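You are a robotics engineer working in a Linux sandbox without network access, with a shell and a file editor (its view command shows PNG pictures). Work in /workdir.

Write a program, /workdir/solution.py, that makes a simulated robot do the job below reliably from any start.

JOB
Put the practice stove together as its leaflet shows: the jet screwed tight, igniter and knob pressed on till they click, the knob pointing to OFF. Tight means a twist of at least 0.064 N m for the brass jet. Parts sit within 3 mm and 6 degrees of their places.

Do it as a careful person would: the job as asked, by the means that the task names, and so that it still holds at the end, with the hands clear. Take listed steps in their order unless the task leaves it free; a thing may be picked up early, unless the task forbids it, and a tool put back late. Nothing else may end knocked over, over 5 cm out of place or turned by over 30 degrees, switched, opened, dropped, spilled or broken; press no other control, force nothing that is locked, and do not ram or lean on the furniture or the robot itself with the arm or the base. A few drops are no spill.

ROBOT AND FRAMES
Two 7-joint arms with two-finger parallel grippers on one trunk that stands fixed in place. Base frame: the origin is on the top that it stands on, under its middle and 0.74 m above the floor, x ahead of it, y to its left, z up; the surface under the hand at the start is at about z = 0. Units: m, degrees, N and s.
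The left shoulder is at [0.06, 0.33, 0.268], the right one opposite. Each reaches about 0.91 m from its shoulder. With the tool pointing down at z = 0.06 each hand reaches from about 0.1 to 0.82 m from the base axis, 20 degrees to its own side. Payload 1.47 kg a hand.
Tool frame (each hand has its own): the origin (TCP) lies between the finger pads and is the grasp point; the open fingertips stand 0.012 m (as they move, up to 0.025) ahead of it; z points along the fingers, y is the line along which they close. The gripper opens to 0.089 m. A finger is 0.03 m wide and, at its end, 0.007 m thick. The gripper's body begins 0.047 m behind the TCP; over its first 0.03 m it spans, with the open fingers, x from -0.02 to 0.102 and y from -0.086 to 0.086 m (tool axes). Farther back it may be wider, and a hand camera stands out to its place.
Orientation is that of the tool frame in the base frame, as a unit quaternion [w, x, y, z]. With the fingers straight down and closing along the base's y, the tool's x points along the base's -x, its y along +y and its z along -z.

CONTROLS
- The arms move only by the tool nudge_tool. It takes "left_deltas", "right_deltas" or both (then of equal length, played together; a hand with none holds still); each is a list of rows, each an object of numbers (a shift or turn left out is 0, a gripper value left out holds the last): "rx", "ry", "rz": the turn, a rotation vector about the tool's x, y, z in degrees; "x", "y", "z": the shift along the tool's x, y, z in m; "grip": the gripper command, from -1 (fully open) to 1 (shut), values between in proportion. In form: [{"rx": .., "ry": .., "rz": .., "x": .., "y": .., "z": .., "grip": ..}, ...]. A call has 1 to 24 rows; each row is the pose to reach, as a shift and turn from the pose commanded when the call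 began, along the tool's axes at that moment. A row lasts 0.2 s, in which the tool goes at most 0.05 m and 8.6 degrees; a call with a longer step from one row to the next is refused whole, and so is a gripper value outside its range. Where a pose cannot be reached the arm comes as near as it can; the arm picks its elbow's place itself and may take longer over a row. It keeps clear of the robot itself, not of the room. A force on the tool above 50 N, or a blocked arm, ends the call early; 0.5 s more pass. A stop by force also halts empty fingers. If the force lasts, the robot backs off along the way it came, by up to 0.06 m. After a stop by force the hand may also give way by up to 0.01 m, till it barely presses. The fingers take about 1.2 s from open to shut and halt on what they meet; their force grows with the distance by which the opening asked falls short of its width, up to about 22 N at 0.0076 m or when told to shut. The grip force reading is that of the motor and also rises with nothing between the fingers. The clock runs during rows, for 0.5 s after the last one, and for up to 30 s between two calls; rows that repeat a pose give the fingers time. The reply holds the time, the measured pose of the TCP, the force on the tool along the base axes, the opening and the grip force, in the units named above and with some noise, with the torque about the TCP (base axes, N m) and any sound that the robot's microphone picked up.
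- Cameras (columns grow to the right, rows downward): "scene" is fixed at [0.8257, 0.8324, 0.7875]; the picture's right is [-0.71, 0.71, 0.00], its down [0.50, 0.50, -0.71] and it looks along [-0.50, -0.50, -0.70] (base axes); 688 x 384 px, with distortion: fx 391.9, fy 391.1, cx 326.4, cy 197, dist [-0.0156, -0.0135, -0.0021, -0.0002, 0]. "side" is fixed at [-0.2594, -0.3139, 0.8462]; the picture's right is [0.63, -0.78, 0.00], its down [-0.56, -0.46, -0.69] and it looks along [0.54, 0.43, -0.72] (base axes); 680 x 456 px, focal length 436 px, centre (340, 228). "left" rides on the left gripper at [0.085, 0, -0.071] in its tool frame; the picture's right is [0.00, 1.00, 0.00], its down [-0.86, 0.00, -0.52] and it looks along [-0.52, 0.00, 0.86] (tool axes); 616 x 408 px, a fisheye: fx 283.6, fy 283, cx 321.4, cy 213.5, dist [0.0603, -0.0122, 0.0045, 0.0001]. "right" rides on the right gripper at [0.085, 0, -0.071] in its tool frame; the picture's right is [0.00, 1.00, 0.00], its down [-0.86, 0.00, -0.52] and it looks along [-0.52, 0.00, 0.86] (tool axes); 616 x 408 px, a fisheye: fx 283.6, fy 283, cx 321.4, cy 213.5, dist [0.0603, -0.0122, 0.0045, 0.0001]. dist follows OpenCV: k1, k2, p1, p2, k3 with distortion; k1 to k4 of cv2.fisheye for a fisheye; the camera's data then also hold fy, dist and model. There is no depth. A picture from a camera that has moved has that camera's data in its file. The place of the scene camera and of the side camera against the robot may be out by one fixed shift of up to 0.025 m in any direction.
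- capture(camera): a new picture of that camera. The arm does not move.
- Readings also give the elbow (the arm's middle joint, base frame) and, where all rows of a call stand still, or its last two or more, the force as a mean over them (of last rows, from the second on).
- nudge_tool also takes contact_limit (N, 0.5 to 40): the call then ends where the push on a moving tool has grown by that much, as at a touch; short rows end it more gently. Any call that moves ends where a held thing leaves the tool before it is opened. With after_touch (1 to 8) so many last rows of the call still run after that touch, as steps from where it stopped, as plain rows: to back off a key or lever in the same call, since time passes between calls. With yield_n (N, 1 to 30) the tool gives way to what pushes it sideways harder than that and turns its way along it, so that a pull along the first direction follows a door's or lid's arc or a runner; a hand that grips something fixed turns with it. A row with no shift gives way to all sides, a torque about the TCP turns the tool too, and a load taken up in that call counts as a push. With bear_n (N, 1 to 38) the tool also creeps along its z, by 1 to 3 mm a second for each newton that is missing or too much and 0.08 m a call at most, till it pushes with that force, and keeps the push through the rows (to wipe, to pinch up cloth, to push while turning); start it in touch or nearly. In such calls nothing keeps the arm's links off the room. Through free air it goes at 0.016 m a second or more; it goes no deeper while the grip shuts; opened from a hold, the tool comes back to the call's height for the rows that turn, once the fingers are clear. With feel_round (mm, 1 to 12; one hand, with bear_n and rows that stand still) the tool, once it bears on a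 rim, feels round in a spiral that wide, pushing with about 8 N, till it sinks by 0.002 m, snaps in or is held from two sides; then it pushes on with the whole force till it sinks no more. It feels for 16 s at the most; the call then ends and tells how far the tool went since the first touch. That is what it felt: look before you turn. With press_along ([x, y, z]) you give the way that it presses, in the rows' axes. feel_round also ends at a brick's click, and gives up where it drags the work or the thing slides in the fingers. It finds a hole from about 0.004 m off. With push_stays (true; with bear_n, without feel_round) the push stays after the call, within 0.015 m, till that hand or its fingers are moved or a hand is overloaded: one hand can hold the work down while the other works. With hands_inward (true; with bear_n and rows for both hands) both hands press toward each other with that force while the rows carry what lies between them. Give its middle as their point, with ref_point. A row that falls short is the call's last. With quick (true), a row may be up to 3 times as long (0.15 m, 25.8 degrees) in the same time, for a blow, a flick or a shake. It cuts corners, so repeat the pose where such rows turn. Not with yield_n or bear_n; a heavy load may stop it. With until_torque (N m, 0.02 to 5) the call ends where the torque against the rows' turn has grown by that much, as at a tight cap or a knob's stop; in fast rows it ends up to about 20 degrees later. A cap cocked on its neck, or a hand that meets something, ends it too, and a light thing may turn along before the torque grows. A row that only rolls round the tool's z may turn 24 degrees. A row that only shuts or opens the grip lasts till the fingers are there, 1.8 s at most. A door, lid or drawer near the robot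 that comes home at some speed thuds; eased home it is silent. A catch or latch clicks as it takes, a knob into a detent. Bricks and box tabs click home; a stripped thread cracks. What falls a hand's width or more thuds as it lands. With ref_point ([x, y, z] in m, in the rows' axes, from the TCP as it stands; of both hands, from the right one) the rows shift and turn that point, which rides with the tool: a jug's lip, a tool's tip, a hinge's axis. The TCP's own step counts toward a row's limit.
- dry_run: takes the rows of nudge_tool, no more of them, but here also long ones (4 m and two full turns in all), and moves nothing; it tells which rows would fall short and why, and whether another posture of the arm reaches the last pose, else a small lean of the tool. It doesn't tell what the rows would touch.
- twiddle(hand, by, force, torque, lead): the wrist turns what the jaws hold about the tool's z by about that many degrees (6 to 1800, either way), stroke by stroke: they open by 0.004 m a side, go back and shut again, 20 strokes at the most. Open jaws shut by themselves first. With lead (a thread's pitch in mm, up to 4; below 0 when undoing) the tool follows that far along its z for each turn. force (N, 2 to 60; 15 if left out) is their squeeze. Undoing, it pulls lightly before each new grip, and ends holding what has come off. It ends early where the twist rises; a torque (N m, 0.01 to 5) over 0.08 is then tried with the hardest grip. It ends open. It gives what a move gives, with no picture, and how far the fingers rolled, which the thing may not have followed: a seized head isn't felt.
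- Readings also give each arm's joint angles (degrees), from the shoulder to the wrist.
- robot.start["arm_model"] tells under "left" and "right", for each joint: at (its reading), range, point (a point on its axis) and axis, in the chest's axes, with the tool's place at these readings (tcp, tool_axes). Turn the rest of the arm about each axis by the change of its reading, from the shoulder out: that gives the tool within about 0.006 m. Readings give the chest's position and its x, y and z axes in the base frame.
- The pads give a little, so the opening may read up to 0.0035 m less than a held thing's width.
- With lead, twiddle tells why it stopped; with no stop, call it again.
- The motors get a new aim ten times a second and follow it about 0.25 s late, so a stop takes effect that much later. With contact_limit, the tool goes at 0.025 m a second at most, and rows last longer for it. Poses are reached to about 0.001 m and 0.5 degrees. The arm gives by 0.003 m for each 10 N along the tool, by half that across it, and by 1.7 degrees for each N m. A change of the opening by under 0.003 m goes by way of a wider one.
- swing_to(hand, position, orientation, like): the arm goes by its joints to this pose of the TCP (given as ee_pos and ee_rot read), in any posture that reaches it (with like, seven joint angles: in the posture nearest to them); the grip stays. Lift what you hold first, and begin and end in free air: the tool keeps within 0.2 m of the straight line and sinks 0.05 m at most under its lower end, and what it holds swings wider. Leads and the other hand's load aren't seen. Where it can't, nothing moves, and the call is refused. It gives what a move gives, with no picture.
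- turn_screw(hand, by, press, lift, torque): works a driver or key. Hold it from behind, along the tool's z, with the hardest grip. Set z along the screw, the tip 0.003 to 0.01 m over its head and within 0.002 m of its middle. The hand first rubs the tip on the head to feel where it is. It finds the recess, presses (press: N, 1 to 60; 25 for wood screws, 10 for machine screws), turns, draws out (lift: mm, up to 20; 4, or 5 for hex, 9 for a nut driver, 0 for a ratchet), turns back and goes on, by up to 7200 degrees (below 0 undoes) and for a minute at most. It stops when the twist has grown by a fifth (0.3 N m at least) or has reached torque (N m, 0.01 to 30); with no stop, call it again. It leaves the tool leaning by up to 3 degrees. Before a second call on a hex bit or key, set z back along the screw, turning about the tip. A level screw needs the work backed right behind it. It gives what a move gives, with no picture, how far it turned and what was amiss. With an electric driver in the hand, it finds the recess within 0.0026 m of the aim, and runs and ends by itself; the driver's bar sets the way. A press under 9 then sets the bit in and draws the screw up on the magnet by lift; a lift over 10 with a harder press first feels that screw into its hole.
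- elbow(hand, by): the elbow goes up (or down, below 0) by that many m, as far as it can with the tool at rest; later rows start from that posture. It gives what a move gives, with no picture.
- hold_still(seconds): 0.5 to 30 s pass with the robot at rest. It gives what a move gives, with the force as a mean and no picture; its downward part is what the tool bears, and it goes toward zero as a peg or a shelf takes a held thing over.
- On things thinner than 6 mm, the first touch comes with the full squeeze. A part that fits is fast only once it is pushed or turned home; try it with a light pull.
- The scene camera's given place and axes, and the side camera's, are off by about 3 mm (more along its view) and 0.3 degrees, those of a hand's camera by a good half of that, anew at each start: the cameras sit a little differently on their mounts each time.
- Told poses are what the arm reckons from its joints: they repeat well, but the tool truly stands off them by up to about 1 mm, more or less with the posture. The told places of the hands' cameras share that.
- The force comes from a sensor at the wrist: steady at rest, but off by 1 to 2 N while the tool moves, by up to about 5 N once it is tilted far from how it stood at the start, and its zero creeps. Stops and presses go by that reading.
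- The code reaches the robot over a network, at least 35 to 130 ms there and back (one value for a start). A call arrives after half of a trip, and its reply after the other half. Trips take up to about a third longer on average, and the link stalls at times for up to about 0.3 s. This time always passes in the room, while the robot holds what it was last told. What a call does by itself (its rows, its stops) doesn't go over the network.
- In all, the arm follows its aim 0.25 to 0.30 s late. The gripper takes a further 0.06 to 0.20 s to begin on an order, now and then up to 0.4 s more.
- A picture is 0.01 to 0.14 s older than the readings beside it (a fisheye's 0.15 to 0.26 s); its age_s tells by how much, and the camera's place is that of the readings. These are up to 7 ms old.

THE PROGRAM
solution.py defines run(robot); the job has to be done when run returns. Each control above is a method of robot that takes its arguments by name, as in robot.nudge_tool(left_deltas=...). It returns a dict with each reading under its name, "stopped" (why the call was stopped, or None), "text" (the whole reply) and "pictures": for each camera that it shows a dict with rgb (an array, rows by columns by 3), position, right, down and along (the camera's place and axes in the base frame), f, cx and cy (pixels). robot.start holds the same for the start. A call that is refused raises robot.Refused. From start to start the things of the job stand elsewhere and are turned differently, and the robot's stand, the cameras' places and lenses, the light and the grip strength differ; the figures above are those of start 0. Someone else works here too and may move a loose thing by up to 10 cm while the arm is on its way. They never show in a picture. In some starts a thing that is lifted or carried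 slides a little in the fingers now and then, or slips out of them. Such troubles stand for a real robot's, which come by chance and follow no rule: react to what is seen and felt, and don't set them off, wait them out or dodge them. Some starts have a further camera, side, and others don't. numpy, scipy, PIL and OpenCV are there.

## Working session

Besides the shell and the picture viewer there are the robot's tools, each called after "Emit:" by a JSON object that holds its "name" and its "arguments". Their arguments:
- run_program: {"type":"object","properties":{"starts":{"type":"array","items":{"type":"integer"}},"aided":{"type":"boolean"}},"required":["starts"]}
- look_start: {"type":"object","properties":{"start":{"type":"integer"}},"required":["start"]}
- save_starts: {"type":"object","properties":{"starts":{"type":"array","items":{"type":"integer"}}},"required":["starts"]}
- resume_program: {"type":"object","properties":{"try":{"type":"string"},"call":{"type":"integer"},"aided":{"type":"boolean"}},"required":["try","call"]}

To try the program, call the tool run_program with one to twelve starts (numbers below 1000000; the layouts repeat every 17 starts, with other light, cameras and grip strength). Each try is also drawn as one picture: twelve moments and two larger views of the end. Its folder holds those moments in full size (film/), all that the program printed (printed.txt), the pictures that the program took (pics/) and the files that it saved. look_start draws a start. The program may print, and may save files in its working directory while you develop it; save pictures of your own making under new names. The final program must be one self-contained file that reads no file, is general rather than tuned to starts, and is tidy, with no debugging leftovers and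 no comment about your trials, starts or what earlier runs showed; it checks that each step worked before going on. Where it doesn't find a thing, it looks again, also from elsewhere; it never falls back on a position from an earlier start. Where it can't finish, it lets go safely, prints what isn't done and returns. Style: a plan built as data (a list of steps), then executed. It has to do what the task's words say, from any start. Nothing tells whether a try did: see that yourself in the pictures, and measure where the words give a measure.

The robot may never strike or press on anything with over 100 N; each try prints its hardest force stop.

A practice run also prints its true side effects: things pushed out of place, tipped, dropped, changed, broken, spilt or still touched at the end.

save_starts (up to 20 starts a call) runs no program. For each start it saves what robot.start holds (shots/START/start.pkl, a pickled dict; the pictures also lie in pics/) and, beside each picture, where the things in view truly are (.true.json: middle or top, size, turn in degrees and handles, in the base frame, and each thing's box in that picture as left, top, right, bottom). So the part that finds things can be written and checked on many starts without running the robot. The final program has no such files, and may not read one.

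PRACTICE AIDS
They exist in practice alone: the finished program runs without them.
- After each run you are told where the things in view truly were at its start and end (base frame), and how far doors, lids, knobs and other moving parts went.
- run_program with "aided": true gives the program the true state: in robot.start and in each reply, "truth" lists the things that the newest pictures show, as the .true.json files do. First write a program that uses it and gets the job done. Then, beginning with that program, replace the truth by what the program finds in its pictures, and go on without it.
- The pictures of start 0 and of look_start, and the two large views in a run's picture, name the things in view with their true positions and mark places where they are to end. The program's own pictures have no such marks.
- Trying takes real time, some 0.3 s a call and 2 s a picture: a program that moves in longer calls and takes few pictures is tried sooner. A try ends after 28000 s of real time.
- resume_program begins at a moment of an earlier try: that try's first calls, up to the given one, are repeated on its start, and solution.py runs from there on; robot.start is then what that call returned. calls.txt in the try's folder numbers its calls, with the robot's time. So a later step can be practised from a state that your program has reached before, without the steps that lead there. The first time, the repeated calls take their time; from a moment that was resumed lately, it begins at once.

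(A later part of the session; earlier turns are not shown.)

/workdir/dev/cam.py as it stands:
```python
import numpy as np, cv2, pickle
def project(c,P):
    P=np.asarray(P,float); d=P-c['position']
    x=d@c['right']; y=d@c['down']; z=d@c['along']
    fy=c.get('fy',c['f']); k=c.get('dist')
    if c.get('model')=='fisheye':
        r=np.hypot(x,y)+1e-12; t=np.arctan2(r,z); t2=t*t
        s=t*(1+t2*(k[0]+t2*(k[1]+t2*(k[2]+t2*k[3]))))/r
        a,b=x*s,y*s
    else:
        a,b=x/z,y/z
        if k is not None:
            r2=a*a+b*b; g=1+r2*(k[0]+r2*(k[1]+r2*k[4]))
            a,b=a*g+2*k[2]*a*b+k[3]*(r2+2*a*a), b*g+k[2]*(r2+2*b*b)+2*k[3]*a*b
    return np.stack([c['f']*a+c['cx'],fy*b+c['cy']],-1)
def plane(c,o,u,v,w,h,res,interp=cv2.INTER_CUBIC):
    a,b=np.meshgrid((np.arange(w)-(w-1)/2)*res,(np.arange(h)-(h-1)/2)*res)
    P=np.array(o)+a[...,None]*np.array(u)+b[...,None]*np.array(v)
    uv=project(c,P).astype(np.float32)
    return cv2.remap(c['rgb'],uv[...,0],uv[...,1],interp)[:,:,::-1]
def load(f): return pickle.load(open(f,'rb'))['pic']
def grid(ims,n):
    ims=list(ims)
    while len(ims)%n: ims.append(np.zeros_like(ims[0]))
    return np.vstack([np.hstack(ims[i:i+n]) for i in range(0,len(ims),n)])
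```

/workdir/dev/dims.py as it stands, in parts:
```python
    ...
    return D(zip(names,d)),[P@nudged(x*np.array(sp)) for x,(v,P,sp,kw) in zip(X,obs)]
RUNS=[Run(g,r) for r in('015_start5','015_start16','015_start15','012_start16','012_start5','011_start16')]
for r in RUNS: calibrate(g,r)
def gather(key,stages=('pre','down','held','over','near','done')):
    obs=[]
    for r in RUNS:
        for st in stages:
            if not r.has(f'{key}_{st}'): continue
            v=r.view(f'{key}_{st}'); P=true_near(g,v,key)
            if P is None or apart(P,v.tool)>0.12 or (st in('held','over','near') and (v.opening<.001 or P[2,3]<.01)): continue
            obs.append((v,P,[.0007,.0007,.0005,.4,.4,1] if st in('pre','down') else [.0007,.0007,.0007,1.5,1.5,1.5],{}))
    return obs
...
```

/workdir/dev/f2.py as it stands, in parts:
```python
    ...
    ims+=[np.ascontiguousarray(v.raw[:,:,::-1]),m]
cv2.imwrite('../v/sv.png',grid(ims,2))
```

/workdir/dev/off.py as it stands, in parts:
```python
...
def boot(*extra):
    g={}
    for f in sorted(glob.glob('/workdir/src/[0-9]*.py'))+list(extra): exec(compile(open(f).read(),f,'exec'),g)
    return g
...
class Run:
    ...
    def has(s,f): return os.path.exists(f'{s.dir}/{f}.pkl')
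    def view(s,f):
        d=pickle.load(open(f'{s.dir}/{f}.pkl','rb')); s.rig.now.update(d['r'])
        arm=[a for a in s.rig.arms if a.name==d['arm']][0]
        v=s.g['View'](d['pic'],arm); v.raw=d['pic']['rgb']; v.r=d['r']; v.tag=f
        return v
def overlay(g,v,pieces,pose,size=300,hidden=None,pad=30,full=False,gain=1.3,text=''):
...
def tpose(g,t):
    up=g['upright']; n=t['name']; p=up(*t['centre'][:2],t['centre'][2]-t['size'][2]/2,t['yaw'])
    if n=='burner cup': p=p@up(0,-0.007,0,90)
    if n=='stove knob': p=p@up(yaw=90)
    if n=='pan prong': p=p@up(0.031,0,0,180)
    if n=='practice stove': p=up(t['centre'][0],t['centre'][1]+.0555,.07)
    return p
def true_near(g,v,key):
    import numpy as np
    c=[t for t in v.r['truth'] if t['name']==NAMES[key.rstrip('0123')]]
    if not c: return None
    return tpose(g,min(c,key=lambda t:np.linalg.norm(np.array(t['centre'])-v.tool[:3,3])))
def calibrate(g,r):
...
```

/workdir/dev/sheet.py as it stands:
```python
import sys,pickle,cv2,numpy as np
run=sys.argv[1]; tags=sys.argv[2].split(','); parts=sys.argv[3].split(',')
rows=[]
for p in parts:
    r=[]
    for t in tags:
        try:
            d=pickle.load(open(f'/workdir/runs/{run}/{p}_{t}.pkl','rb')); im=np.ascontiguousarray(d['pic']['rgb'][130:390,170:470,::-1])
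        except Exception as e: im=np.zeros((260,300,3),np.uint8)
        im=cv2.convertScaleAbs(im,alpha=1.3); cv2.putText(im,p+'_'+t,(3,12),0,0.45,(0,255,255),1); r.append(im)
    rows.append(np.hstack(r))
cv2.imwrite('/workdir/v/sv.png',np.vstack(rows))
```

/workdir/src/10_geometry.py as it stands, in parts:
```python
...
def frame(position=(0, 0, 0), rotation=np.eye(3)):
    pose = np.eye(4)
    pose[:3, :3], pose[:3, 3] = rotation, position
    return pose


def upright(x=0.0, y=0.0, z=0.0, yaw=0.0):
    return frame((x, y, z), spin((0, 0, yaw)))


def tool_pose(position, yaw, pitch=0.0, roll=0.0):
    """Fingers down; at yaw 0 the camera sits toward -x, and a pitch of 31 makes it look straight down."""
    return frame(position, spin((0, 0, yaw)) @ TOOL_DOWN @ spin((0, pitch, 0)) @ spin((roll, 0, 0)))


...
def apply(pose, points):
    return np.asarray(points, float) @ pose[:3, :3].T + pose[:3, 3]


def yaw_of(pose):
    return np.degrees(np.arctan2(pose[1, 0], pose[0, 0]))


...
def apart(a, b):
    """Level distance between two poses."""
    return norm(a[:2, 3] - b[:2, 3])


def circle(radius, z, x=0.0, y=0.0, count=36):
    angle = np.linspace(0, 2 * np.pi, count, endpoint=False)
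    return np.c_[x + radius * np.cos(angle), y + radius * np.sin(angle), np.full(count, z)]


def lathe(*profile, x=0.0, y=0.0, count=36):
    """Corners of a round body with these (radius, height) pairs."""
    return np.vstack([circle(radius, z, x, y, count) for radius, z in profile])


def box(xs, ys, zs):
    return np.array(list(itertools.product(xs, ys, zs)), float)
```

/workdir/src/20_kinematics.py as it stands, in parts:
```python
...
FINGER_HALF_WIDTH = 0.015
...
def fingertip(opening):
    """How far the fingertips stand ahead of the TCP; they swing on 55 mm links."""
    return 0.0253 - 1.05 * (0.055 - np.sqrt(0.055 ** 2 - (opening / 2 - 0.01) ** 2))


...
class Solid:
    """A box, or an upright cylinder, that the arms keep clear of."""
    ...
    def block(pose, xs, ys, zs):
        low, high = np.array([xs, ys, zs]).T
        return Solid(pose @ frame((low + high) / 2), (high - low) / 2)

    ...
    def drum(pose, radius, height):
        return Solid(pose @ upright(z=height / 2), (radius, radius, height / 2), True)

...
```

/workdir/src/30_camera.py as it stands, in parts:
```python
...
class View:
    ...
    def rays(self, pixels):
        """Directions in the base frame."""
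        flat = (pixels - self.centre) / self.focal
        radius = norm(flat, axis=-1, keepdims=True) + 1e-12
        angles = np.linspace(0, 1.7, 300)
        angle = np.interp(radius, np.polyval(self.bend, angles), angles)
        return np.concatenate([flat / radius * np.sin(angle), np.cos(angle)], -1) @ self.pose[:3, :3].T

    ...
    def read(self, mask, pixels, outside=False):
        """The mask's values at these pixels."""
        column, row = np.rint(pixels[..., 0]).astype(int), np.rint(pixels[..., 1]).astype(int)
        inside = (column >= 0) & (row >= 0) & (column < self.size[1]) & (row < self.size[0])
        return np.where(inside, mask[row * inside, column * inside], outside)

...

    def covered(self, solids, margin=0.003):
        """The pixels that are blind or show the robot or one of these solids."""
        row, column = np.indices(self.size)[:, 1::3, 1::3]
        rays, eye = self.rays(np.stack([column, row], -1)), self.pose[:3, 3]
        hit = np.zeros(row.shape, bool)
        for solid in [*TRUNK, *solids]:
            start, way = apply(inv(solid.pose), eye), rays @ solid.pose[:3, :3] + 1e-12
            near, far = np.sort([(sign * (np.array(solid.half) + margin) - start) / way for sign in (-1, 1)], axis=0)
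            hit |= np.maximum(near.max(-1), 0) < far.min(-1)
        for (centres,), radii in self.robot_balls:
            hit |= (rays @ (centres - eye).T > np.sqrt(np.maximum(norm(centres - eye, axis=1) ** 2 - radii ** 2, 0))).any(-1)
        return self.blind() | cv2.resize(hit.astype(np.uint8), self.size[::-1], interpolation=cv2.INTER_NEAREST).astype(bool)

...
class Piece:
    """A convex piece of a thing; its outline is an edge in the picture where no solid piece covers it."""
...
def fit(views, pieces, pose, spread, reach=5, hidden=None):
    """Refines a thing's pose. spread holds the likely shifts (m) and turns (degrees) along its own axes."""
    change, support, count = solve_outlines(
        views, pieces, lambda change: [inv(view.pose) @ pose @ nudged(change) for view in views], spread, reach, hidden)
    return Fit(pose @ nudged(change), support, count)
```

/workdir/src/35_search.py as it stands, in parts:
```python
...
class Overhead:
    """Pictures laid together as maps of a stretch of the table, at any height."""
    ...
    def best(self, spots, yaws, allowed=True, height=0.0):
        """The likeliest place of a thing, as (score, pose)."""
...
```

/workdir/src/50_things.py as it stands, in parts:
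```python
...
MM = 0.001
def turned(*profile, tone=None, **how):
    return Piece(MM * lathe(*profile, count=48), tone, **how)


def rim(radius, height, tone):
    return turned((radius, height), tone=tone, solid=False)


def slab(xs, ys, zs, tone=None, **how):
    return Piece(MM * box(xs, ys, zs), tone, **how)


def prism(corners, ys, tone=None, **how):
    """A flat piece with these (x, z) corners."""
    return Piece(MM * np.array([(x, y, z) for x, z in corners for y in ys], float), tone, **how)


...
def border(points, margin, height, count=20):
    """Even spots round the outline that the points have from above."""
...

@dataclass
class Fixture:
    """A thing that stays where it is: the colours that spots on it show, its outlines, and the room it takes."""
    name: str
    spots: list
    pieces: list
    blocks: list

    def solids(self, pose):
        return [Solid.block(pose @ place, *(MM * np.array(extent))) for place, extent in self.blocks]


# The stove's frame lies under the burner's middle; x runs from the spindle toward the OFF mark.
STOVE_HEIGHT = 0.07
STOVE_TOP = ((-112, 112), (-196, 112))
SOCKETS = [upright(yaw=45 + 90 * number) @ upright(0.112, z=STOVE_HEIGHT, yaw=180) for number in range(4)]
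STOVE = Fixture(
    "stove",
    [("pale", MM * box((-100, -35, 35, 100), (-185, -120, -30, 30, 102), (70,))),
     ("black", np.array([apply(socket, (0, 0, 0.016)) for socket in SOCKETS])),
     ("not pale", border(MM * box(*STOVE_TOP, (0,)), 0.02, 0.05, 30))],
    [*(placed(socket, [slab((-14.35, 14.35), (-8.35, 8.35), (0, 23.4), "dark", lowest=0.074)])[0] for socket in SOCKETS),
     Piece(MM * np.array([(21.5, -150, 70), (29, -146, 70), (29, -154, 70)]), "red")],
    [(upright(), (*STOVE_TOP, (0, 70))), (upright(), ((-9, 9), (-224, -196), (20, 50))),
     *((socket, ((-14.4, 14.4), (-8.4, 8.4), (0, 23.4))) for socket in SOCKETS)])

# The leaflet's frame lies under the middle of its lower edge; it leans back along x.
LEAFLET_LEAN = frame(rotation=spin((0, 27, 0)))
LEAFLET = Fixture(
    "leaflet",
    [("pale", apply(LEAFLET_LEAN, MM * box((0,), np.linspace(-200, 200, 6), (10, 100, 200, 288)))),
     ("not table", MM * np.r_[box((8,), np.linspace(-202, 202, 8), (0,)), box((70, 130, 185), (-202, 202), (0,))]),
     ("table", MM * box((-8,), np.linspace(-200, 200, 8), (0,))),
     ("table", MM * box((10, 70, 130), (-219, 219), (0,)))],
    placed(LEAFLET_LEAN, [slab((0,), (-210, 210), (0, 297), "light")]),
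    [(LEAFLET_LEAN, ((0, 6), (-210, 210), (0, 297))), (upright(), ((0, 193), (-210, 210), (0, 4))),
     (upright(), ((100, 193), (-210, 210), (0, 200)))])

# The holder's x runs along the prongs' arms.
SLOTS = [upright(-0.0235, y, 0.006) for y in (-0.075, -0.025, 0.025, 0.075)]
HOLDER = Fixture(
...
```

```bash
cd /workdir/dev; python3 sheet.py 015_start5 pre,down,over,in,done crown,cap,prong0,prong2,knob; cut -c1-250 ../runs/015_start5/log.txt | head -60; grep -h opening ../runs/01[1-5]*/log.txt -B1 | grep -v '^--' | awk '{printf "%s ", ($1=="opening")? $2"\n":$1}' | sort | uniq | tr '\n' ';'; cat ../runs/015_start5/printed.txt | head -20
```

```text
igniter right cost 1.04 clock 1.2
   opening 0.0127
   truth near [52. -1. 20.] -59.0 1 aim [53.  0. 20.]
   F0 [0.02 0.51 0.17]
   off [ 1.5657 -2.3213  0.    ]
    touch part at [54.1 -2.5 10.3] F [0.7 0.6 0.4] T [-0.04  0.07  0.  ] open 0.0127 | stopped in row 6 (right hand): the force on the tool changed by as muc | []
    feel part at [53.4 -0.1 -0.6] F [-0.2  1.6  0.5] T [-0.02  0.06  0.02] open 0.0127 | stopped in row 2 (right hand): it sank and bears again, or is held fro | ['the right tool went since the first touch: [-0.0009, 0.0026, -0.0108]', 'heard: snap']
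       stopped in row 2 (right hand): it sank and bears again, or is held from two sides; the commanded pose is now the measured one
   truth done [53.  0.  0.] -60.0 0 [0.07, 0.104]
jet right cost 0.31 clock 54.1
   opening 0.014
   truth near [ 0.  0. 14.] 150.0 0 aim [ 0.  0. 14.]
   F0 [0.33 0.59 0.04]
   off [0.1953 2.7932 0.    ]
    touch part at [0.6 3.4 9.4] F [0.3 0.3 0.3] T [-0.01  0.04  0.  ] open 0.014 | stopped in row 4 (right hand): the force on the tool changed by as muc | []
    feel part at [-0.1  0.1  3.7] F [1.3 0.7 1.1] T [-0.02  0.03  0.  ] open 0.014 | stopped in row 2 (right hand): it sank and bears again, or is held fro | ['the right tool went since the first touch: [-0.0008, -0.0038, -0.0057]']
       stopped in row 2 (right hand): it sank and bears again, or is held from two sides; the commanded pose is now the measured one
    twiddle part at [-0.1 -0.   0.6] F [0.4 0.1 0. ] T [-0.02  0.05  0.  ] open 0.0224 |  | ['fingers rolled: 720.0', 'strokes: 5']
    {'name': 'brass jet', 'centre': [0.32, 0.13, 0.079], 'size': [0.014, 0.016, 0.016], 'yaw': 150.0, 'tilt': 0, 'foot_top_z': [0.071, 0.087]}
    twiddle part at [ 0.3  0.  -0.7] F [0.  0.6 0.1] T [-0.08  0.01 -0.01] open 0.0227 | the twist at the wrist rose to the torque asked for | ['fingers rolled: 362.0', 'strokes: 5']
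    {'name': 'brass jet', 'centre': [0.32, 0.13, 0.078], 'size': [0.014, 0.016, 0.016], 'yaw': 150.0, 'tilt': 0, 'foot_top_z': [0.07, 0.086]}
   truth done [0. 0. 0.] 150.0 0 [0.07, 0.086]
drip left cost 0.00 clock 183.6
   opening 0.0027
   truth near [-1.  2. 33.] -149.0 2 aim [ 0.  0. 40.]
   F0 [-0.17 -0.32 -0.82]
   off [-1.9096  2.0478  0.    ]
    touch part at [-2.1  1.8  3.1] F [-0.1 -0.2 -0.5] T [0.05 0.   0.02] open 0.0027 | stopped in row 18 (left hand): the force on the tool changed by as muc | []
    feel part at [ 0.1 -1.3 -1.5] F [-0.5 -0.2  1.1] T [0.04 0.   0.01] open 0.0027 | stopped in row 2 (left hand): it sank and bears again, or is held from | ['the left tool went since the first touch: [0.0027, 0.0032, -0.0027]']
       stopped in row 2 (left hand): it sank and bears again, or is held from two sides; the commanded pose is now the measured one
   truth done [1. 0. 0.] -153.0 0 [0.07, 0.084]
cup left cost 0.00 clock 239.6
   opening 0.0275
   truth near [ 0.0096  0.6336 44.    ] -87.0 0 aim [ 0.  0. 45.]
   F0 [-0.16 -0.28 -1.75]
   off [ 2.7168 -0.6774  0.    ]
    touch part at [ 2.6 -1.4 11.1] F [ 0.3 -1.2  0.4] T [ 0.    0.   -0.08] open 0.0275 | stopped in row 16 (left hand): the force on the tool changed by as muc | []
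    feel part at [ 0.3 -1.2  1.8] F [ 0.1 -1.2 -1.4] T [-0.04 -0.04 -0.04] open 0.0275 | stopped in row 2 (left hand): it sank and bears again, or is held from | ['the left tool went since the first touch: [-0.0019, -0.0015, -0.0093]']
       stopped in row 2 (left hand): it sank and bears again, or is held from two sides; the commanded pose is now the measured one
   truth done [ 1.0096 -1.3664  0.    ] -87.0 0 [0.07, 0.106]
flame left cost 0.23 clock 286.4
   opening 0.0192
   truth near [-1.  0. 50.] -148.0 0 aim [ 0.  0. 50.]
   F0 [-0.29 -0.09 -2.21]
   off [ 1.606  -2.2936  0.    ]
    touch part at [ 0.8 -1.9 19.6] F [-0.2  0.1 -2.2] T [0.   0.05 0.02] open 0.0192 | stopped in row 15 (left hand): the force on the tool changed by as muc | []
    feel part at [-1.3  0.7 19. ] F [0.7 2.1 4.8] T [-0.07 -0.32  0.08] open 0.0192 |  | ['the left tool went since the first touch: [-0.003, 0.0025, -0.0008]']
       None
   truth done [-1.  1. 18.] -147.0 0 [0.088, 0.106]
cover left cost 0.00 clock 348.2
   opening 0.0275
   truth near [ 0.  0. 54.] 0.0 0 aim [ 0.  0. 55.]
   F0 [-0.24  0.05 -1.65]
   off [-2.1449  1.7998  0.    ]
    touch part at [-1.1  1.6 31.2] F [-0.4  0.2 -1.4] T [-0.03 -0.02  0.02] open 0.0275 |  | []
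   truth done [-1.  2. 30.] 0.0 0 [0.1, 0.111]
crown right cost 0.12 clock 391.3
   opening 0.04
   truth near [ 0. -1. 55.] 60.0 1 aim [ 0.  0. 55.]
   F0 [-0.09  0.06 -0.82]
 ; cap 0.0; cap 0.0429; cover 0.0275; cover 0.0278; cover 0.0285; crown 0.04; cup 0.0275; cup 0.0276; cup 0.0281; drip 0.0019; drip 0.0022; drip 0.0027; drip 0.0044; flame 0.0; flame 0.0192; igniter 0.0127; igniter 0.0128; igniter 0.0129; jet 0.0139; jet 0.014; jet 0.0141; knob 0.0129; knob 0.0133; prong0 0.01; prong1 0.01; prong2 0.01; prong3 0.01;igniter 0.0129;
```

View /workdir/v/sv.png

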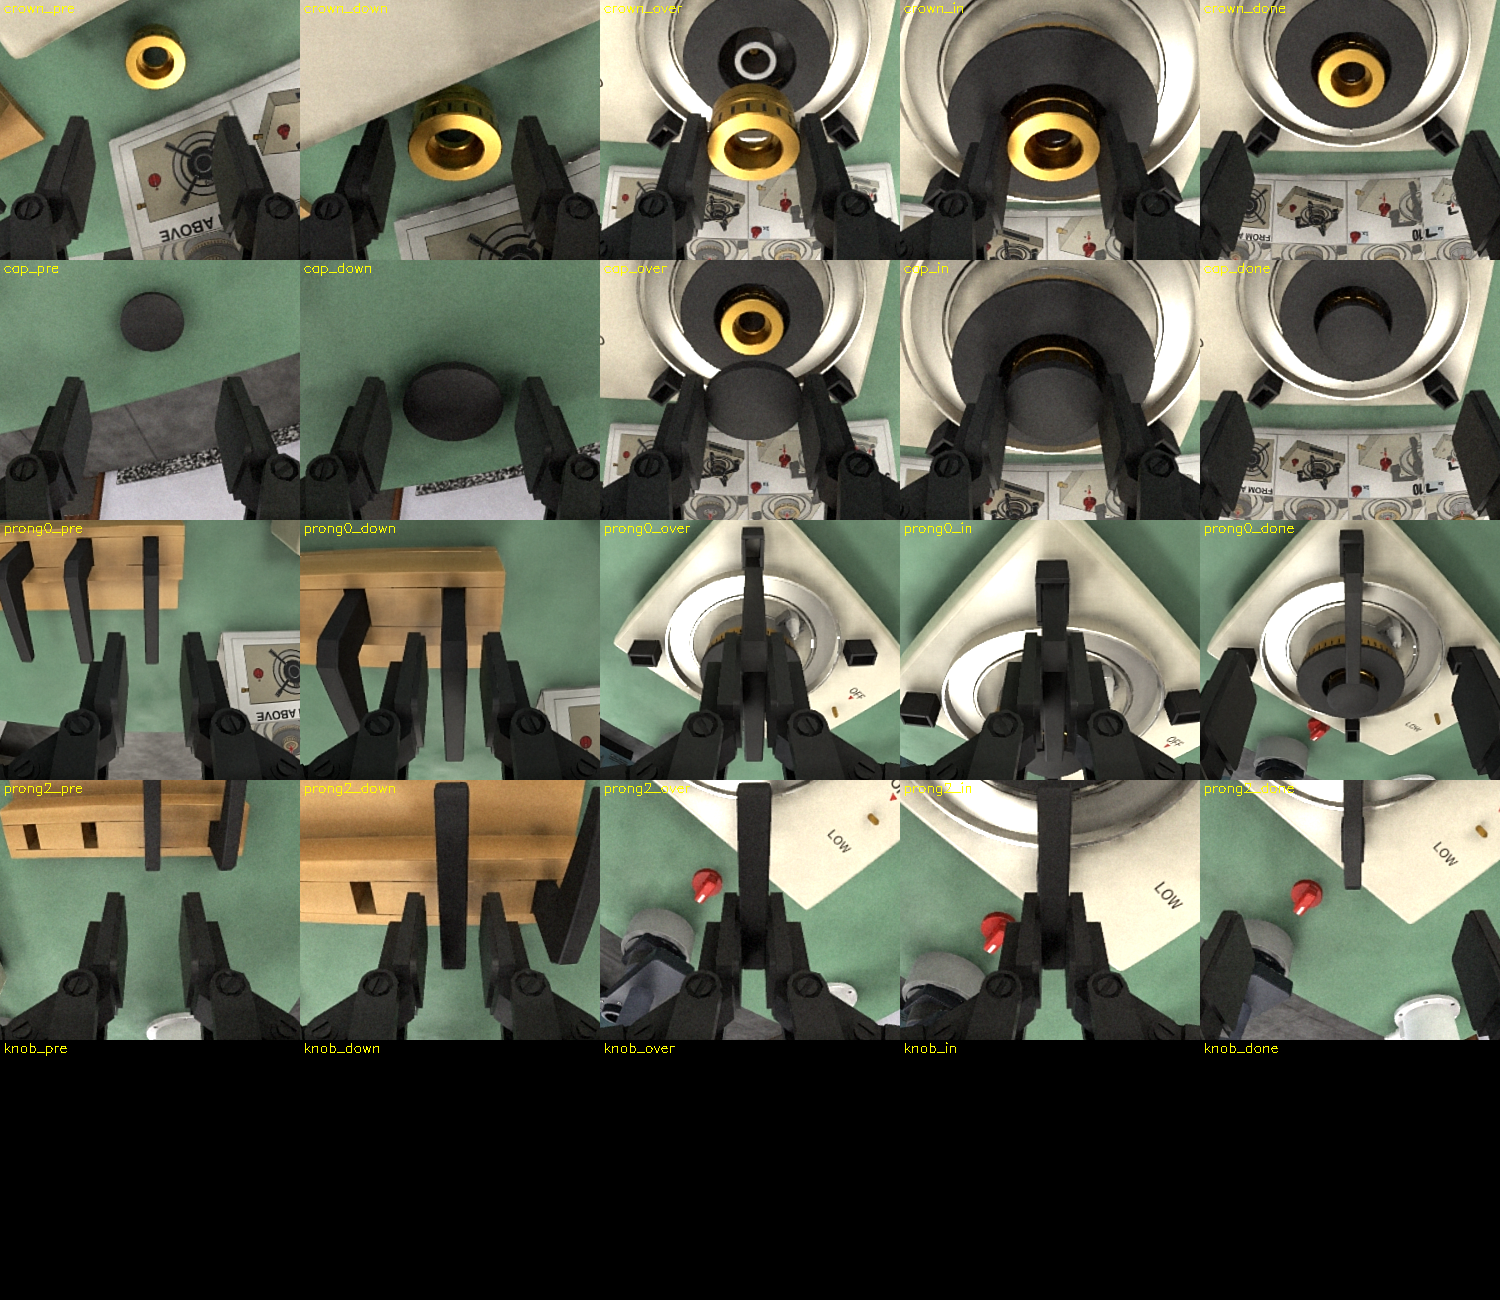

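```bash
cd /workdir; python3 - <<'E'
p='/workdir/src/30_camera.py'; s=open(p).read()
s=s.replace('''    def covered(self, solids, margin=0.003):
        """The pixels that are blind or show the robot or one of these solids."""''','''    def covered(self, solids, above=0.0, margin=0.003):
        """The pixels that are blind, or show the robot or one of these solids above a height."""''')
s=s.replace('''        hit = np.zeros(row.shape, bool)
''','''        hit, end = np.zeros(row.shape, bool), (above + margin - eye[2]) / np.minimum(rays[..., 2], -1e-3)
''')
s=s.replace("hit |= np.maximum(near.max(-1), 0) < far.min(-1)","hit |= np.maximum(near.max(-1), 0) < np.minimum(far.min(-1), end)")
open(p,'w').write(s)

p='/workdir/src/50_things.py'; s=open(p).read()
a=s.index('@dataclass\nclass Part:')
s=s[:a]+'''@dataclass
class Part:
    """A loose part, in a frame at the middle of its foot.

    core holds points inside its material and bore the radius of its hole. It looks the same after a turn by
    symmetry degrees (0 if it is round). The pads hold it where it has this width: out from its axis by reach,
    with the fingertips at the height tips and the tool turned by one of the turns."""
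    colour: str
    pieces: list
    core: np.ndarray
    width: float
    tips: float
    reach: float = 0.0
    turns: tuple = (0,)
    bore: float = 0.0
    symmetry: int = 0
    marks: list = field(default_factory=list)

    @property
    def corners(self):
        return np.vstack([piece.points for piece in self.pieces])

    @property
    def size(self):
        return self.corners.max(0)

    @property
    def alike(self):
        return [upright(yaw=yaw) for yaw in range(0, 360, self.symmetry or 30)]

    def spots(self, rest, ground):
        """The colours that show on and round the part as it rests."""
        corners = apply(rest, self.corners)
        height = np.ptp(corners[:, 2])
        margin = min(0.004 + 0.25 * height, 0.013)
        around = border(corners, margin, apply(rest, self.core)[:, 2].mean())
        if self.bore and abs(rest[2, 2]) > 0.9:
            around = np.r_[around, apply(rest, circle(self.bore - margin, height / 2, count=8))]
        return [(self.colour, apply(rest, self.core)), (ground, around),
                *((colour, apply(rest, points)) for colour, points in self.marks if rest[2, 2] > 0.9)]

    def solids(self, pose):
        if self is PRONG:
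            return [Solid.block(pose, *zip(piece.points.min(0), piece.points.max(0))) for piece in self.pieces]
        return [Solid.drum(pose, self.size[0], self.size[2])]

    def balls(self, grip):
        """Balls round the part in the frame of the tool that holds it."""
        points = np.unique(np.round(self.corners / 0.012) * 0.012, axis=0)
        return np.c_[apply(inv(grip), points), np.full(len(points), 0.009)]

    def grips(self, pitch=0.0):
        """Poses of the tool in the part's frame. A leaning tool holds it near the pads' lower corner."""
        aside = 0.0 if self.bore else np.clip(pitch / 15, -1, 1) * 0.008
        tips = self.tips + (FINGER_HALF_WIDTH - abs(aside)) * abs(np.sin(np.radians(pitch)))
        return [alike @ tool_pose((self.reach, 0, tips), turn, pitch) @ frame((aside, 0, -fingertip(self.width)))
                for alike in self.alike for turn in self.turns]


IGNITER = Part("white", [turned((6.5, 0), (6.5, 11.4), (3.3, 27.9), tone="any"), turned((1, 27), (1, 34))],
               MM * lathe((3, 6), (2, 14), (0, 22), count=4), width=0.013, tips=0.005)
JET = Part("brass",
           [Piece(MM * np.r_[apply(upright(yaw=30), lathe((8, 0), (8, 10.6), count=6)), lathe((3.1, 16))], "any"),
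            rim(3.1, 16, "light")],
           MM * lathe((4, 4), (3, 10), count=6), width=0.014, tips=0.003, turns=(90,), symmetry=60)
DRIP_RING = Part("not table", [rim(88.6, 13.1, "any"), rim(66, 2.8, "any"), turned((66, 0), solid=False)],
                 MM * lathe((72, 5), (83, 10), count=16), width=0.003, tips=0.006, reach=0.087, turns=(90, -90),
                 bore=0.066)
CUP = Part("grey",
           [turned((43.7, 0), (43.7, 23.6)), rim(43.7, 23.6, "any"), rim(36.3, 23.6, "any"), rim(13.9, 35.5, "any"),
            rim(9.5, 35.5, "dark"), slab((40, 57.6), (8.3, 11.7), (0, 11.8), "any"),
            slab((40, 57.6), (-11.7, -8.3), (0, 11.8), "any")],
           MM * np.r_[lathe((40, 22), (25, 12), count=12), box((48, 52, 56), (-10, 10), (11,))],
           width=0.0275, tips=0.018, turns=tuple(range(0, 360, 30)), symmetry=360)
FLAME_RING = Part("brass", [rim(45.8, 17.2, "any"), rim(30.2, 17.2, "any"), turned((35, 0), (45.8, 6), solid=False)],
                  MM * lathe((34, 13), (42, 13), count=12), width=0.019, tips=0.009, reach=0.0365, turns=(90, -90),
                  bore=0.03)
COVER = Part("black",
             [turned((48.2, 5.8), (48.2, 9.5), tone="any"), rim(25.2, 9.7, "any"), turned((29, 0), solid=False)],
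             MM * lathe((30, 8), (44, 8), count=12), width=0.028, tips=0.005, reach=0.034, turns=(90, -90), bore=0.025)
CROWN = Part("brass", [turned((19.8, 0), (19.8, 22), tone="any"), rim(19.8, 22, "any"), rim(12.2, 22, "any")],
             MM * lathe((16, 12), (16, 19), count=10), width=0.04, tips=0.014)
CAP = Part("black", [turned((21.5, 5.2), (21.5, 10.4), (17, 13), tone="any"), turned((11, 0), solid=False)],
           MM * lathe((8, 8), (17, 8), count=10), width=0.043, tips=0.005)
PRONG = Part("black",
             [prism([(-9.8, 0), (9.8, 0), (9.8, 73.3), (-5.6, 73.3), (-9.8, 65.7)], (-5, 5), "dark"),
              prism([(0, 52.1), (72.6, 66.9), (72.6, 73.3), (0, 73.3)], (-5, 5), "dark")],
             MM * np.r_[box((-5, 5), (0,), (38, 52, 66)), box(np.linspace(16, 70, 6), (0,), (70,))],
             width=0.01, tips=0.056, reach=0.008, turns=(0, 180), symmetry=360)
KNOB = Part("red",
            [turned((18.9, 0), (18.9, 7.7), tone="red"), slab((-18, 18), (-5.9, 5.9), (6, 27.3), "red"),
             slab((3.2, 16.4), (-1.7, 1.7), (27.3,), "light", solid=False)],
            MM * np.r_[circle(14, 5, count=10), box((-14, -7), (-3, 3), (24,))], width=0.013, tips=0.013,
            turns=(0, 180), symmetry=360, marks=[("lightest", MM * box((6, 10, 14), (0,), (27,)))])


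'''
s=s.replace('''("table", MM * box((10, 70, 130), (-219, 219), (0,)))''','''("table", MM * box((0, 30, 60), (-220, 220), (0,)))''')
open(p,'w').write(s)
E
cat > dev/f3.py <<'E'
# local search + fit on close views
from off import *
from cam import grid
g=boot(); globals().update(g); np.set_printoptions(precision=1,suppress=True,linewidth=200)
PN={'igniter':IGNITER,'jet':JET,'drip':DRIP_RING,'cup':CUP,'flame':FLAME_RING,'cover':COVER,'crown':CROWN,'cap':CAP,'knob':KNOB,'prong':PRONG}
rng=np.random.default_rng(0)
runs=[Run(g,x) for x in ('011_start16','012_start5','015_start5','015_start15','015_start16')]
for r in runs: calibrate(g,r)
ims=[]
for key in sys.argv[1:]:
  for r in runs:
    for st in('pre','down'):
        if not r.has(f'{key}_{st}'): continue
        v=r.view(f'{key}_{st}'); P=true_near(g,v,key); p=PN[key.rstrip('0123')]
        if P is None or apart(P,v.tool)>0.1: continue
        z=0.006 if p is PRONG else 0
        t0=time.time(); cell=0.002 if p.size[0]>0.06 else 0.001
        O=Overhead([v],[v.covered([])],P[:2,3]+rng.normal(0,.004,2),(p.size[0]+.04,)*2,cell)
        yaws=yaw_of(P)+np.arange(-9,10,3) if p is PRONG else range(0,p.symmetry or 1,6)
        sc,Q=O.best(p.spots(np.eye(4),'not black' if p is PRONG else 'table'),yaws,norm(O.grid-P[:3,3]*(1,1,0),axis=-1)<.02,z)
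        pcs=[replace(x,lowest=0.031) for x in p.pieces] if p is PRONG else p.pieces
        fs=[fit([v],pcs,Q@upright(yaw=y),[.002,.002,.0002,.3,.3,6 if p.symmetry else .01],6) for y in ((0,20,40) if p is JET else (0,))]
        f=max(fs,key=lambda f:f.support)
        e0=inv(P)@Q; e=inv(P)@f.pose; sy=p.symmetry or 1e-9
        print(r.dir[-11:],key,st,'%.2f'%sc,e0[:2,3]*1000,'%.0f'%((yaw_of(e0)+sy/2)%sy-sy/2),'-> %.2f'%f.support,f.count,e[:3,3]*1000,'%.1f'%((yaw_of(e)+sy/2)%sy-sy/2),'%.2fs'%(time.time()-t0))
        ims.append(overlay(g,v,pcs,f.pose,200))
cv2.imwrite('../v/sv.png',grid(ims,8))
E
cd dev; python3 f3.py igniter jet drip cup flame cover crown cap knob prong0 prong2
```

```text
Traceback (most recent call last):
  File "/workdir/dev/f3.py", line 8, in <module>
    for r in runs: calibrate(g,r)
                   ~~~~~~~~~^^^^^
  File "/workdir/dev/off.py", line 64, in calibrate
    ch,sup,n=g['solve_outlines'](V,g['STOVE_MARKS'],lambda c:[inv(v.told@nudged(c[6:]))@S@nudged(c) for v in V],[.0007,.0007,1e-5,.1,.1,.2,.002,.002,.002,.2,.2,.2],10)
                                   ~^^^^^^^^^^^^^^^
KeyError: 'STOVE_MARKS'
```

```bash
cd /workdir/dev; sed -i "s/g\['STOVE_MARKS'\]/g['STOVE'].pieces/; s/t\['centre'\]\[1\]+.0555,.07)/t['centre'][1]+.0555,0)/" off.py; sed -i "/p=p@upright(z=-.07)/d" f1.py; python3 f3.py igniter jet drip cup flame cover crown cap knob prong0 prong2
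```

```text
011_start16 igniter pre 1.00 [-0.6  1.3] 0 -> 1.00 33 [-0.   0.9  0. ] -0.0 0.06s
011_start16 igniter down 0.58 [-0.2 -0.9] 0 -> 0.83 60 [ 0.6  0.8 -0. ] -0.0 0.04s
/012_start5 igniter pre 1.00 [0.4 0.5] 0 -> 0.94 33 [ 0.1 -0.1 -0. ] 0.0 0.05s
/012_start5 igniter down 0.58 [-1.2  1.3] 0 -> 0.80 60 [-0.4 -0.4 -0. ] -0.0 0.06s
/015_start5 igniter pre 1.00 [ 0.5 -0. ] 0 -> 0.97 33 [ 0.  -0.3 -0. ] -0.0 0.06s
/015_start5 igniter down 0.57 [-0.4  1.6] 0 -> 0.75 60 [-0.2 -0.2 -0. ] -0.0 0.06s
015_start15 igniter pre 1.00 [-3.1 -0.4] -0 -> 0.48 33 [-4.8  0.4  0. ] 0.0 0.07s
015_start15 igniter down 0.39 [-3.4  0.7] -0 -> 0.31 59 [-0.7 -1.7 -0. ] 0.0 0.06s
015_start16 igniter pre 1.00 [-0.7  1.7] 0 -> 1.00 33 [0.1 1.2 0. ] 0.0 0.05s
015_start16 igniter down 0.57 [0.4 0. ] 0 -> 0.85 60 [ 0.1  1.2 -0. ] -0.0 0.05s
011_start16 jet pre 1.00 [ 0.4 -0.6] -21 -> 0.80 56 [ 0.1 -0.6 -0. ] 16.1 0.07s
011_start16 jet down 0.06 [-16.2 -11.7] 9 -> 0.00 4 [-16.2 -11.9  -0. ] 8.9 0.06s
/012_start5 jet pre 1.00 [0.8 0.3] 28 -> 0.84 56 [ 0.3  0.2 -0. ] 3.2 0.07s
/012_start5 jet down 0.73 [ 0.  -1.1] 16 -> 0.85 75 [ 0.4 -0.  -0. ] -2.0 0.08s
/015_start5 jet pre 1.00 [0.7 1. ] 28 -> 0.79 56 [ 0.2  0.5 -0. ] -8.1 0.07s
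/015_start5 jet down 0.76 [-0.2  0.2] -20 -> 0.85 75 [ 0.1  0.1 -0. ] -3.0 0.10s
015_start15 jet pre 1.00 [-0.6 -0.6] -14 -> 0.82 56 [-0.2 -0.8 -0. ] -5.2 0.09s
015_start15 jet down 0.74 [-0.2 -1. ] 28 -> 0.89 74 [-0.5 -0.1 -0. ] 1.9 0.10s
015_start16 jet pre 1.00 [-0.1 -1.5] -21 -> 0.75 56 [-0.1 -1.6 -0. ] -1.5 0.15s
015_start16 jet down 0.76 [ 1.  -3.5] 3 -> 0.80 76 [-0.3 -1.4 -0. ] 0.3 0.08s
011_start16 drip pre 0.81 [-2.8  1.1] -0 -> 0.91 469 [-1.  -1.4  0.2] -0.0 0.06s
011_start16 drip down 0.47 [ 1.  -2.6] -0 -> 0.82 496 [-1.2 -1.4  0.2] 0.0 0.06s
/012_start5 drip pre 0.86 [-2.2  0. ] -0 -> 0.85 463 [-0.1  0.5  0. ] 0.0 0.06s
/012_start5 drip down 0.51 [0.1 3.3] -0 -> 0.75 538 [0.1 0.6 0.2] -0.0 0.07s
/015_start5 drip pre 0.85 [-2.7  0.1] -0 -> 0.89 464 [-0.2  0.5  0. ] -0.0 0.06s
/015_start5 drip down 0.49 [0.9 3.1] -0 -> 0.68 532 [-0.1  0.3  0.1] 0.0 0.06s
015_start15 drip pre 0.85 [-1.   3.8] -0 -> 0.90 460 [-0.   0.7  0.1] -0.0 0.06s
015_start15 drip down 0.47 [ 0.5 -2. ] -0 -> 0.83 505 [-0.6  0.5 -0.1] 0.0 0.08s
015_start16 drip pre 0.83 [-3.9  0.1] -0 -> 0.89 468 [-1.1 -1.4  0.2] 0.0 0.07s
015_start16 drip down 0.47 [ 1.2 -2.5] -0 -> 0.82 496 [-1.  -0.9  0.2] -0.0 0.08s
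011_start16 cup pre 0.99 [-0.5 -0.5] 0 -> 0.96 418 [ 0.  -0.5 -0. ] -0.1 0.13s
011_start16 cup down 0.73 [ 1.6 -3. ] 174 -> 0.78 427 [-0.1 -0.7  0.1] 172.0 0.12s
/012_start5 cup pre 0.99 [-1.8 -0.3] -1 -> 0.94 410 [-0.1 -0.5 -0.1] -0.4 0.13s
/012_start5 cup down 0.72 [-0.   1.3] -151 -> 0.79 413 [ 0.1 -0.1  0.1] -150.5 0.12s
/015_start5 cup pre 0.99 [-1.4  0.4] -1 -> 0.94 411 [-0.3 -0.1 -0.1] -0.5 0.14s
/015_start5 cup down 0.72 [ 1.  -0.8] -151 -> 0.81 413 [-0.5 -0.1  0.2] -151.1 0.12s
015_start15 cup pre 0.98 [-0.9  2.6] -3 -> 0.84 415 [-0.4 -0.2  0.1] 0.9 0.16s
015_start15 cup down 0.66 [-0.7  3.4] -3 -> 0.66 480 [-0.5 -0.3  0.3] 0.7 0.19s
015_start16 cup pre 0.99 [-1.1 -0.5] 0 -> 0.96 419 [ 0.4 -0.5 -0. ] -0.0 0.19s
015_start16 cup down 0.71 [0.8 1.2] -180 -> 0.84 423 [ 0.3 -0.7  0.1] -179.9 0.17s
/012_start5 flame pre 0.97 [0.8 0.9] -0 -> 0.98 257 [ 0.7 -0.1 -0. ] 0.0 0.07s
/015_start5 flame pre 0.96 [0.  1.3] -0 -> 0.96 257 [ 0.3 -0.3 -0. ] -0.0 0.06s
/015_start5 flame down 0.65 [-3.4 -0.6] -0 -> 0.67 306 [ 0.2 -0.6 -0.1] -0.0 0.06s
015_start15 flame pre 0.97 [0.4 1.6] 0 -> 0.99 255 [ 0.5  0.6 -0. ] -0.0 0.05s
015_start15 flame down 0.67 [ 2.3 -1.5] 0 -> 0.81 300 [ 0.4  0.1 -0.1] 0.0 0.05s
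015_start16 flame pre 0.94 [ 2.  -2.4] -0 -> 0.90 258 [ 0.3 -1.1  0. ] -0.0 0.05s
015_start16 flame down 0.67 [ 0.6 -2.5] -0 -> 0.77 317 [ 0.4 -1.   0.1] -0.0 0.07s
/015_start5 cover pre 0.97 [ 1.1 -0.3] -0 -> 0.97 245 [ 1.2  0.  -0.5] -0.0 0.06s
/015_start5 cover down 0.74 [1.6 1.3] -0 -> 0.90 297 [ 1.2 -0.3 -0.4] -0.0 0.07s
015_start16 cover pre 0.97 [-0.7 -2.5] 0 -> 0.98 249 [-0.4 -1.3 -0.4] 0.0 0.08s
015_start16 cover down 0.67 [-1.2 -0.9] 0 -> 0.84 306 [-0.3 -0.7 -0.4] -0.0 0.09s
/015_start5 crown pre 0.95 [-1.8 -0.1] 0 -> 0.91 194 [ 0.4 -0.4 -0. ] -0.0 0.07s
/015_start5 crown down 0.65 [ 5.1 -0.8] 0 -> 0.70 286 [ 0.3 -0.3 -0.2] 0.0 0.08s
015_start16 crown pre 1.00 [2.  0.8] -0 -> 0.80 196 [ 0.5  0.3 -0. ] 0.0 0.09s
015_start16 crown down 0.62 [ 0.5 -0.9] -0 -> 0.72 288 [ 0.4  0.4 -0. ] 0.0 0.09s
/015_start5 cap pre 1.00 [ 0.5 -0.9] -0 -> 1.00 78 [ 0.5 -0.4 -0.5] -0.0 0.07s
/015_start5 cap down 0.89 [ 3.  -1.8] -0 -> 0.93 114 [ 0.4 -0.8 -0.5] -0.0 0.05s
015_start16 cap pre 1.00 [-0.8  1.1] -0 -> 1.00 79 [-0.1  1.5 -0.5] -0.0 0.04s
015_start16 cap down 0.89 [2.1 1.7] -0 -> 0.95 116 [ 0.2  1.2 -0.4] 0.0 0.05s
015_start16 knob pre 0.98 [-0.7  0.6] 3 -> 0.84 107 [ 0.3  0.6 -0.5] -0.4 0.08s
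015_start16 knob down 0.42 [0.6 0.2] 3 -> 0.84 114 [ 0.7  0.8 -0.4] -0.4 0.08s
/015_start5 prong0 pre 0.92 [-2.3 -0.2] 0 -> 0.95 124 [ 0.6 -0.6 -1. ] 0.3 0.05s
/015_start5 prong0 down 0.55 [-11.2  -1.3] 0 -> 0.76 185 [-7.7 -1.  -1. ] 0.2 0.06s
015_start16 prong0 pre 0.93 [ 1.9 -1.3] 0 -> 0.92 125 [ 1.4 -0.8 -1. ] 0.2 0.06s
015_start16 prong0 down 0.54 [-9.  -0.1] -3 -> 0.76 186 [-6.7 -0.6 -1. ] 0.3 0.06s
/015_start5 prong2 pre 0.97 [-0.7  0.5] 0 -> 0.87 142 [ 0.7  0.7 -1. ] -0.6 0.08s
/015_start5 prong2 down 0.72 [0.9 0.6] 0 -> 0.91 201 [ 1.1  0.2 -1.1] -0.4 0.09s
015_start16 prong2 pre 0.97 [-0.6 -0.5] 0 -> 0.87 142 [ 1.9 -0.2 -1. ] -0.4 0.08s
015_start16 prong2 down 0.73 [ 1.3 -1.8] 0 -> 0.88 211 [ 2.  -0.5 -1.1] -0.5 0.08s
```

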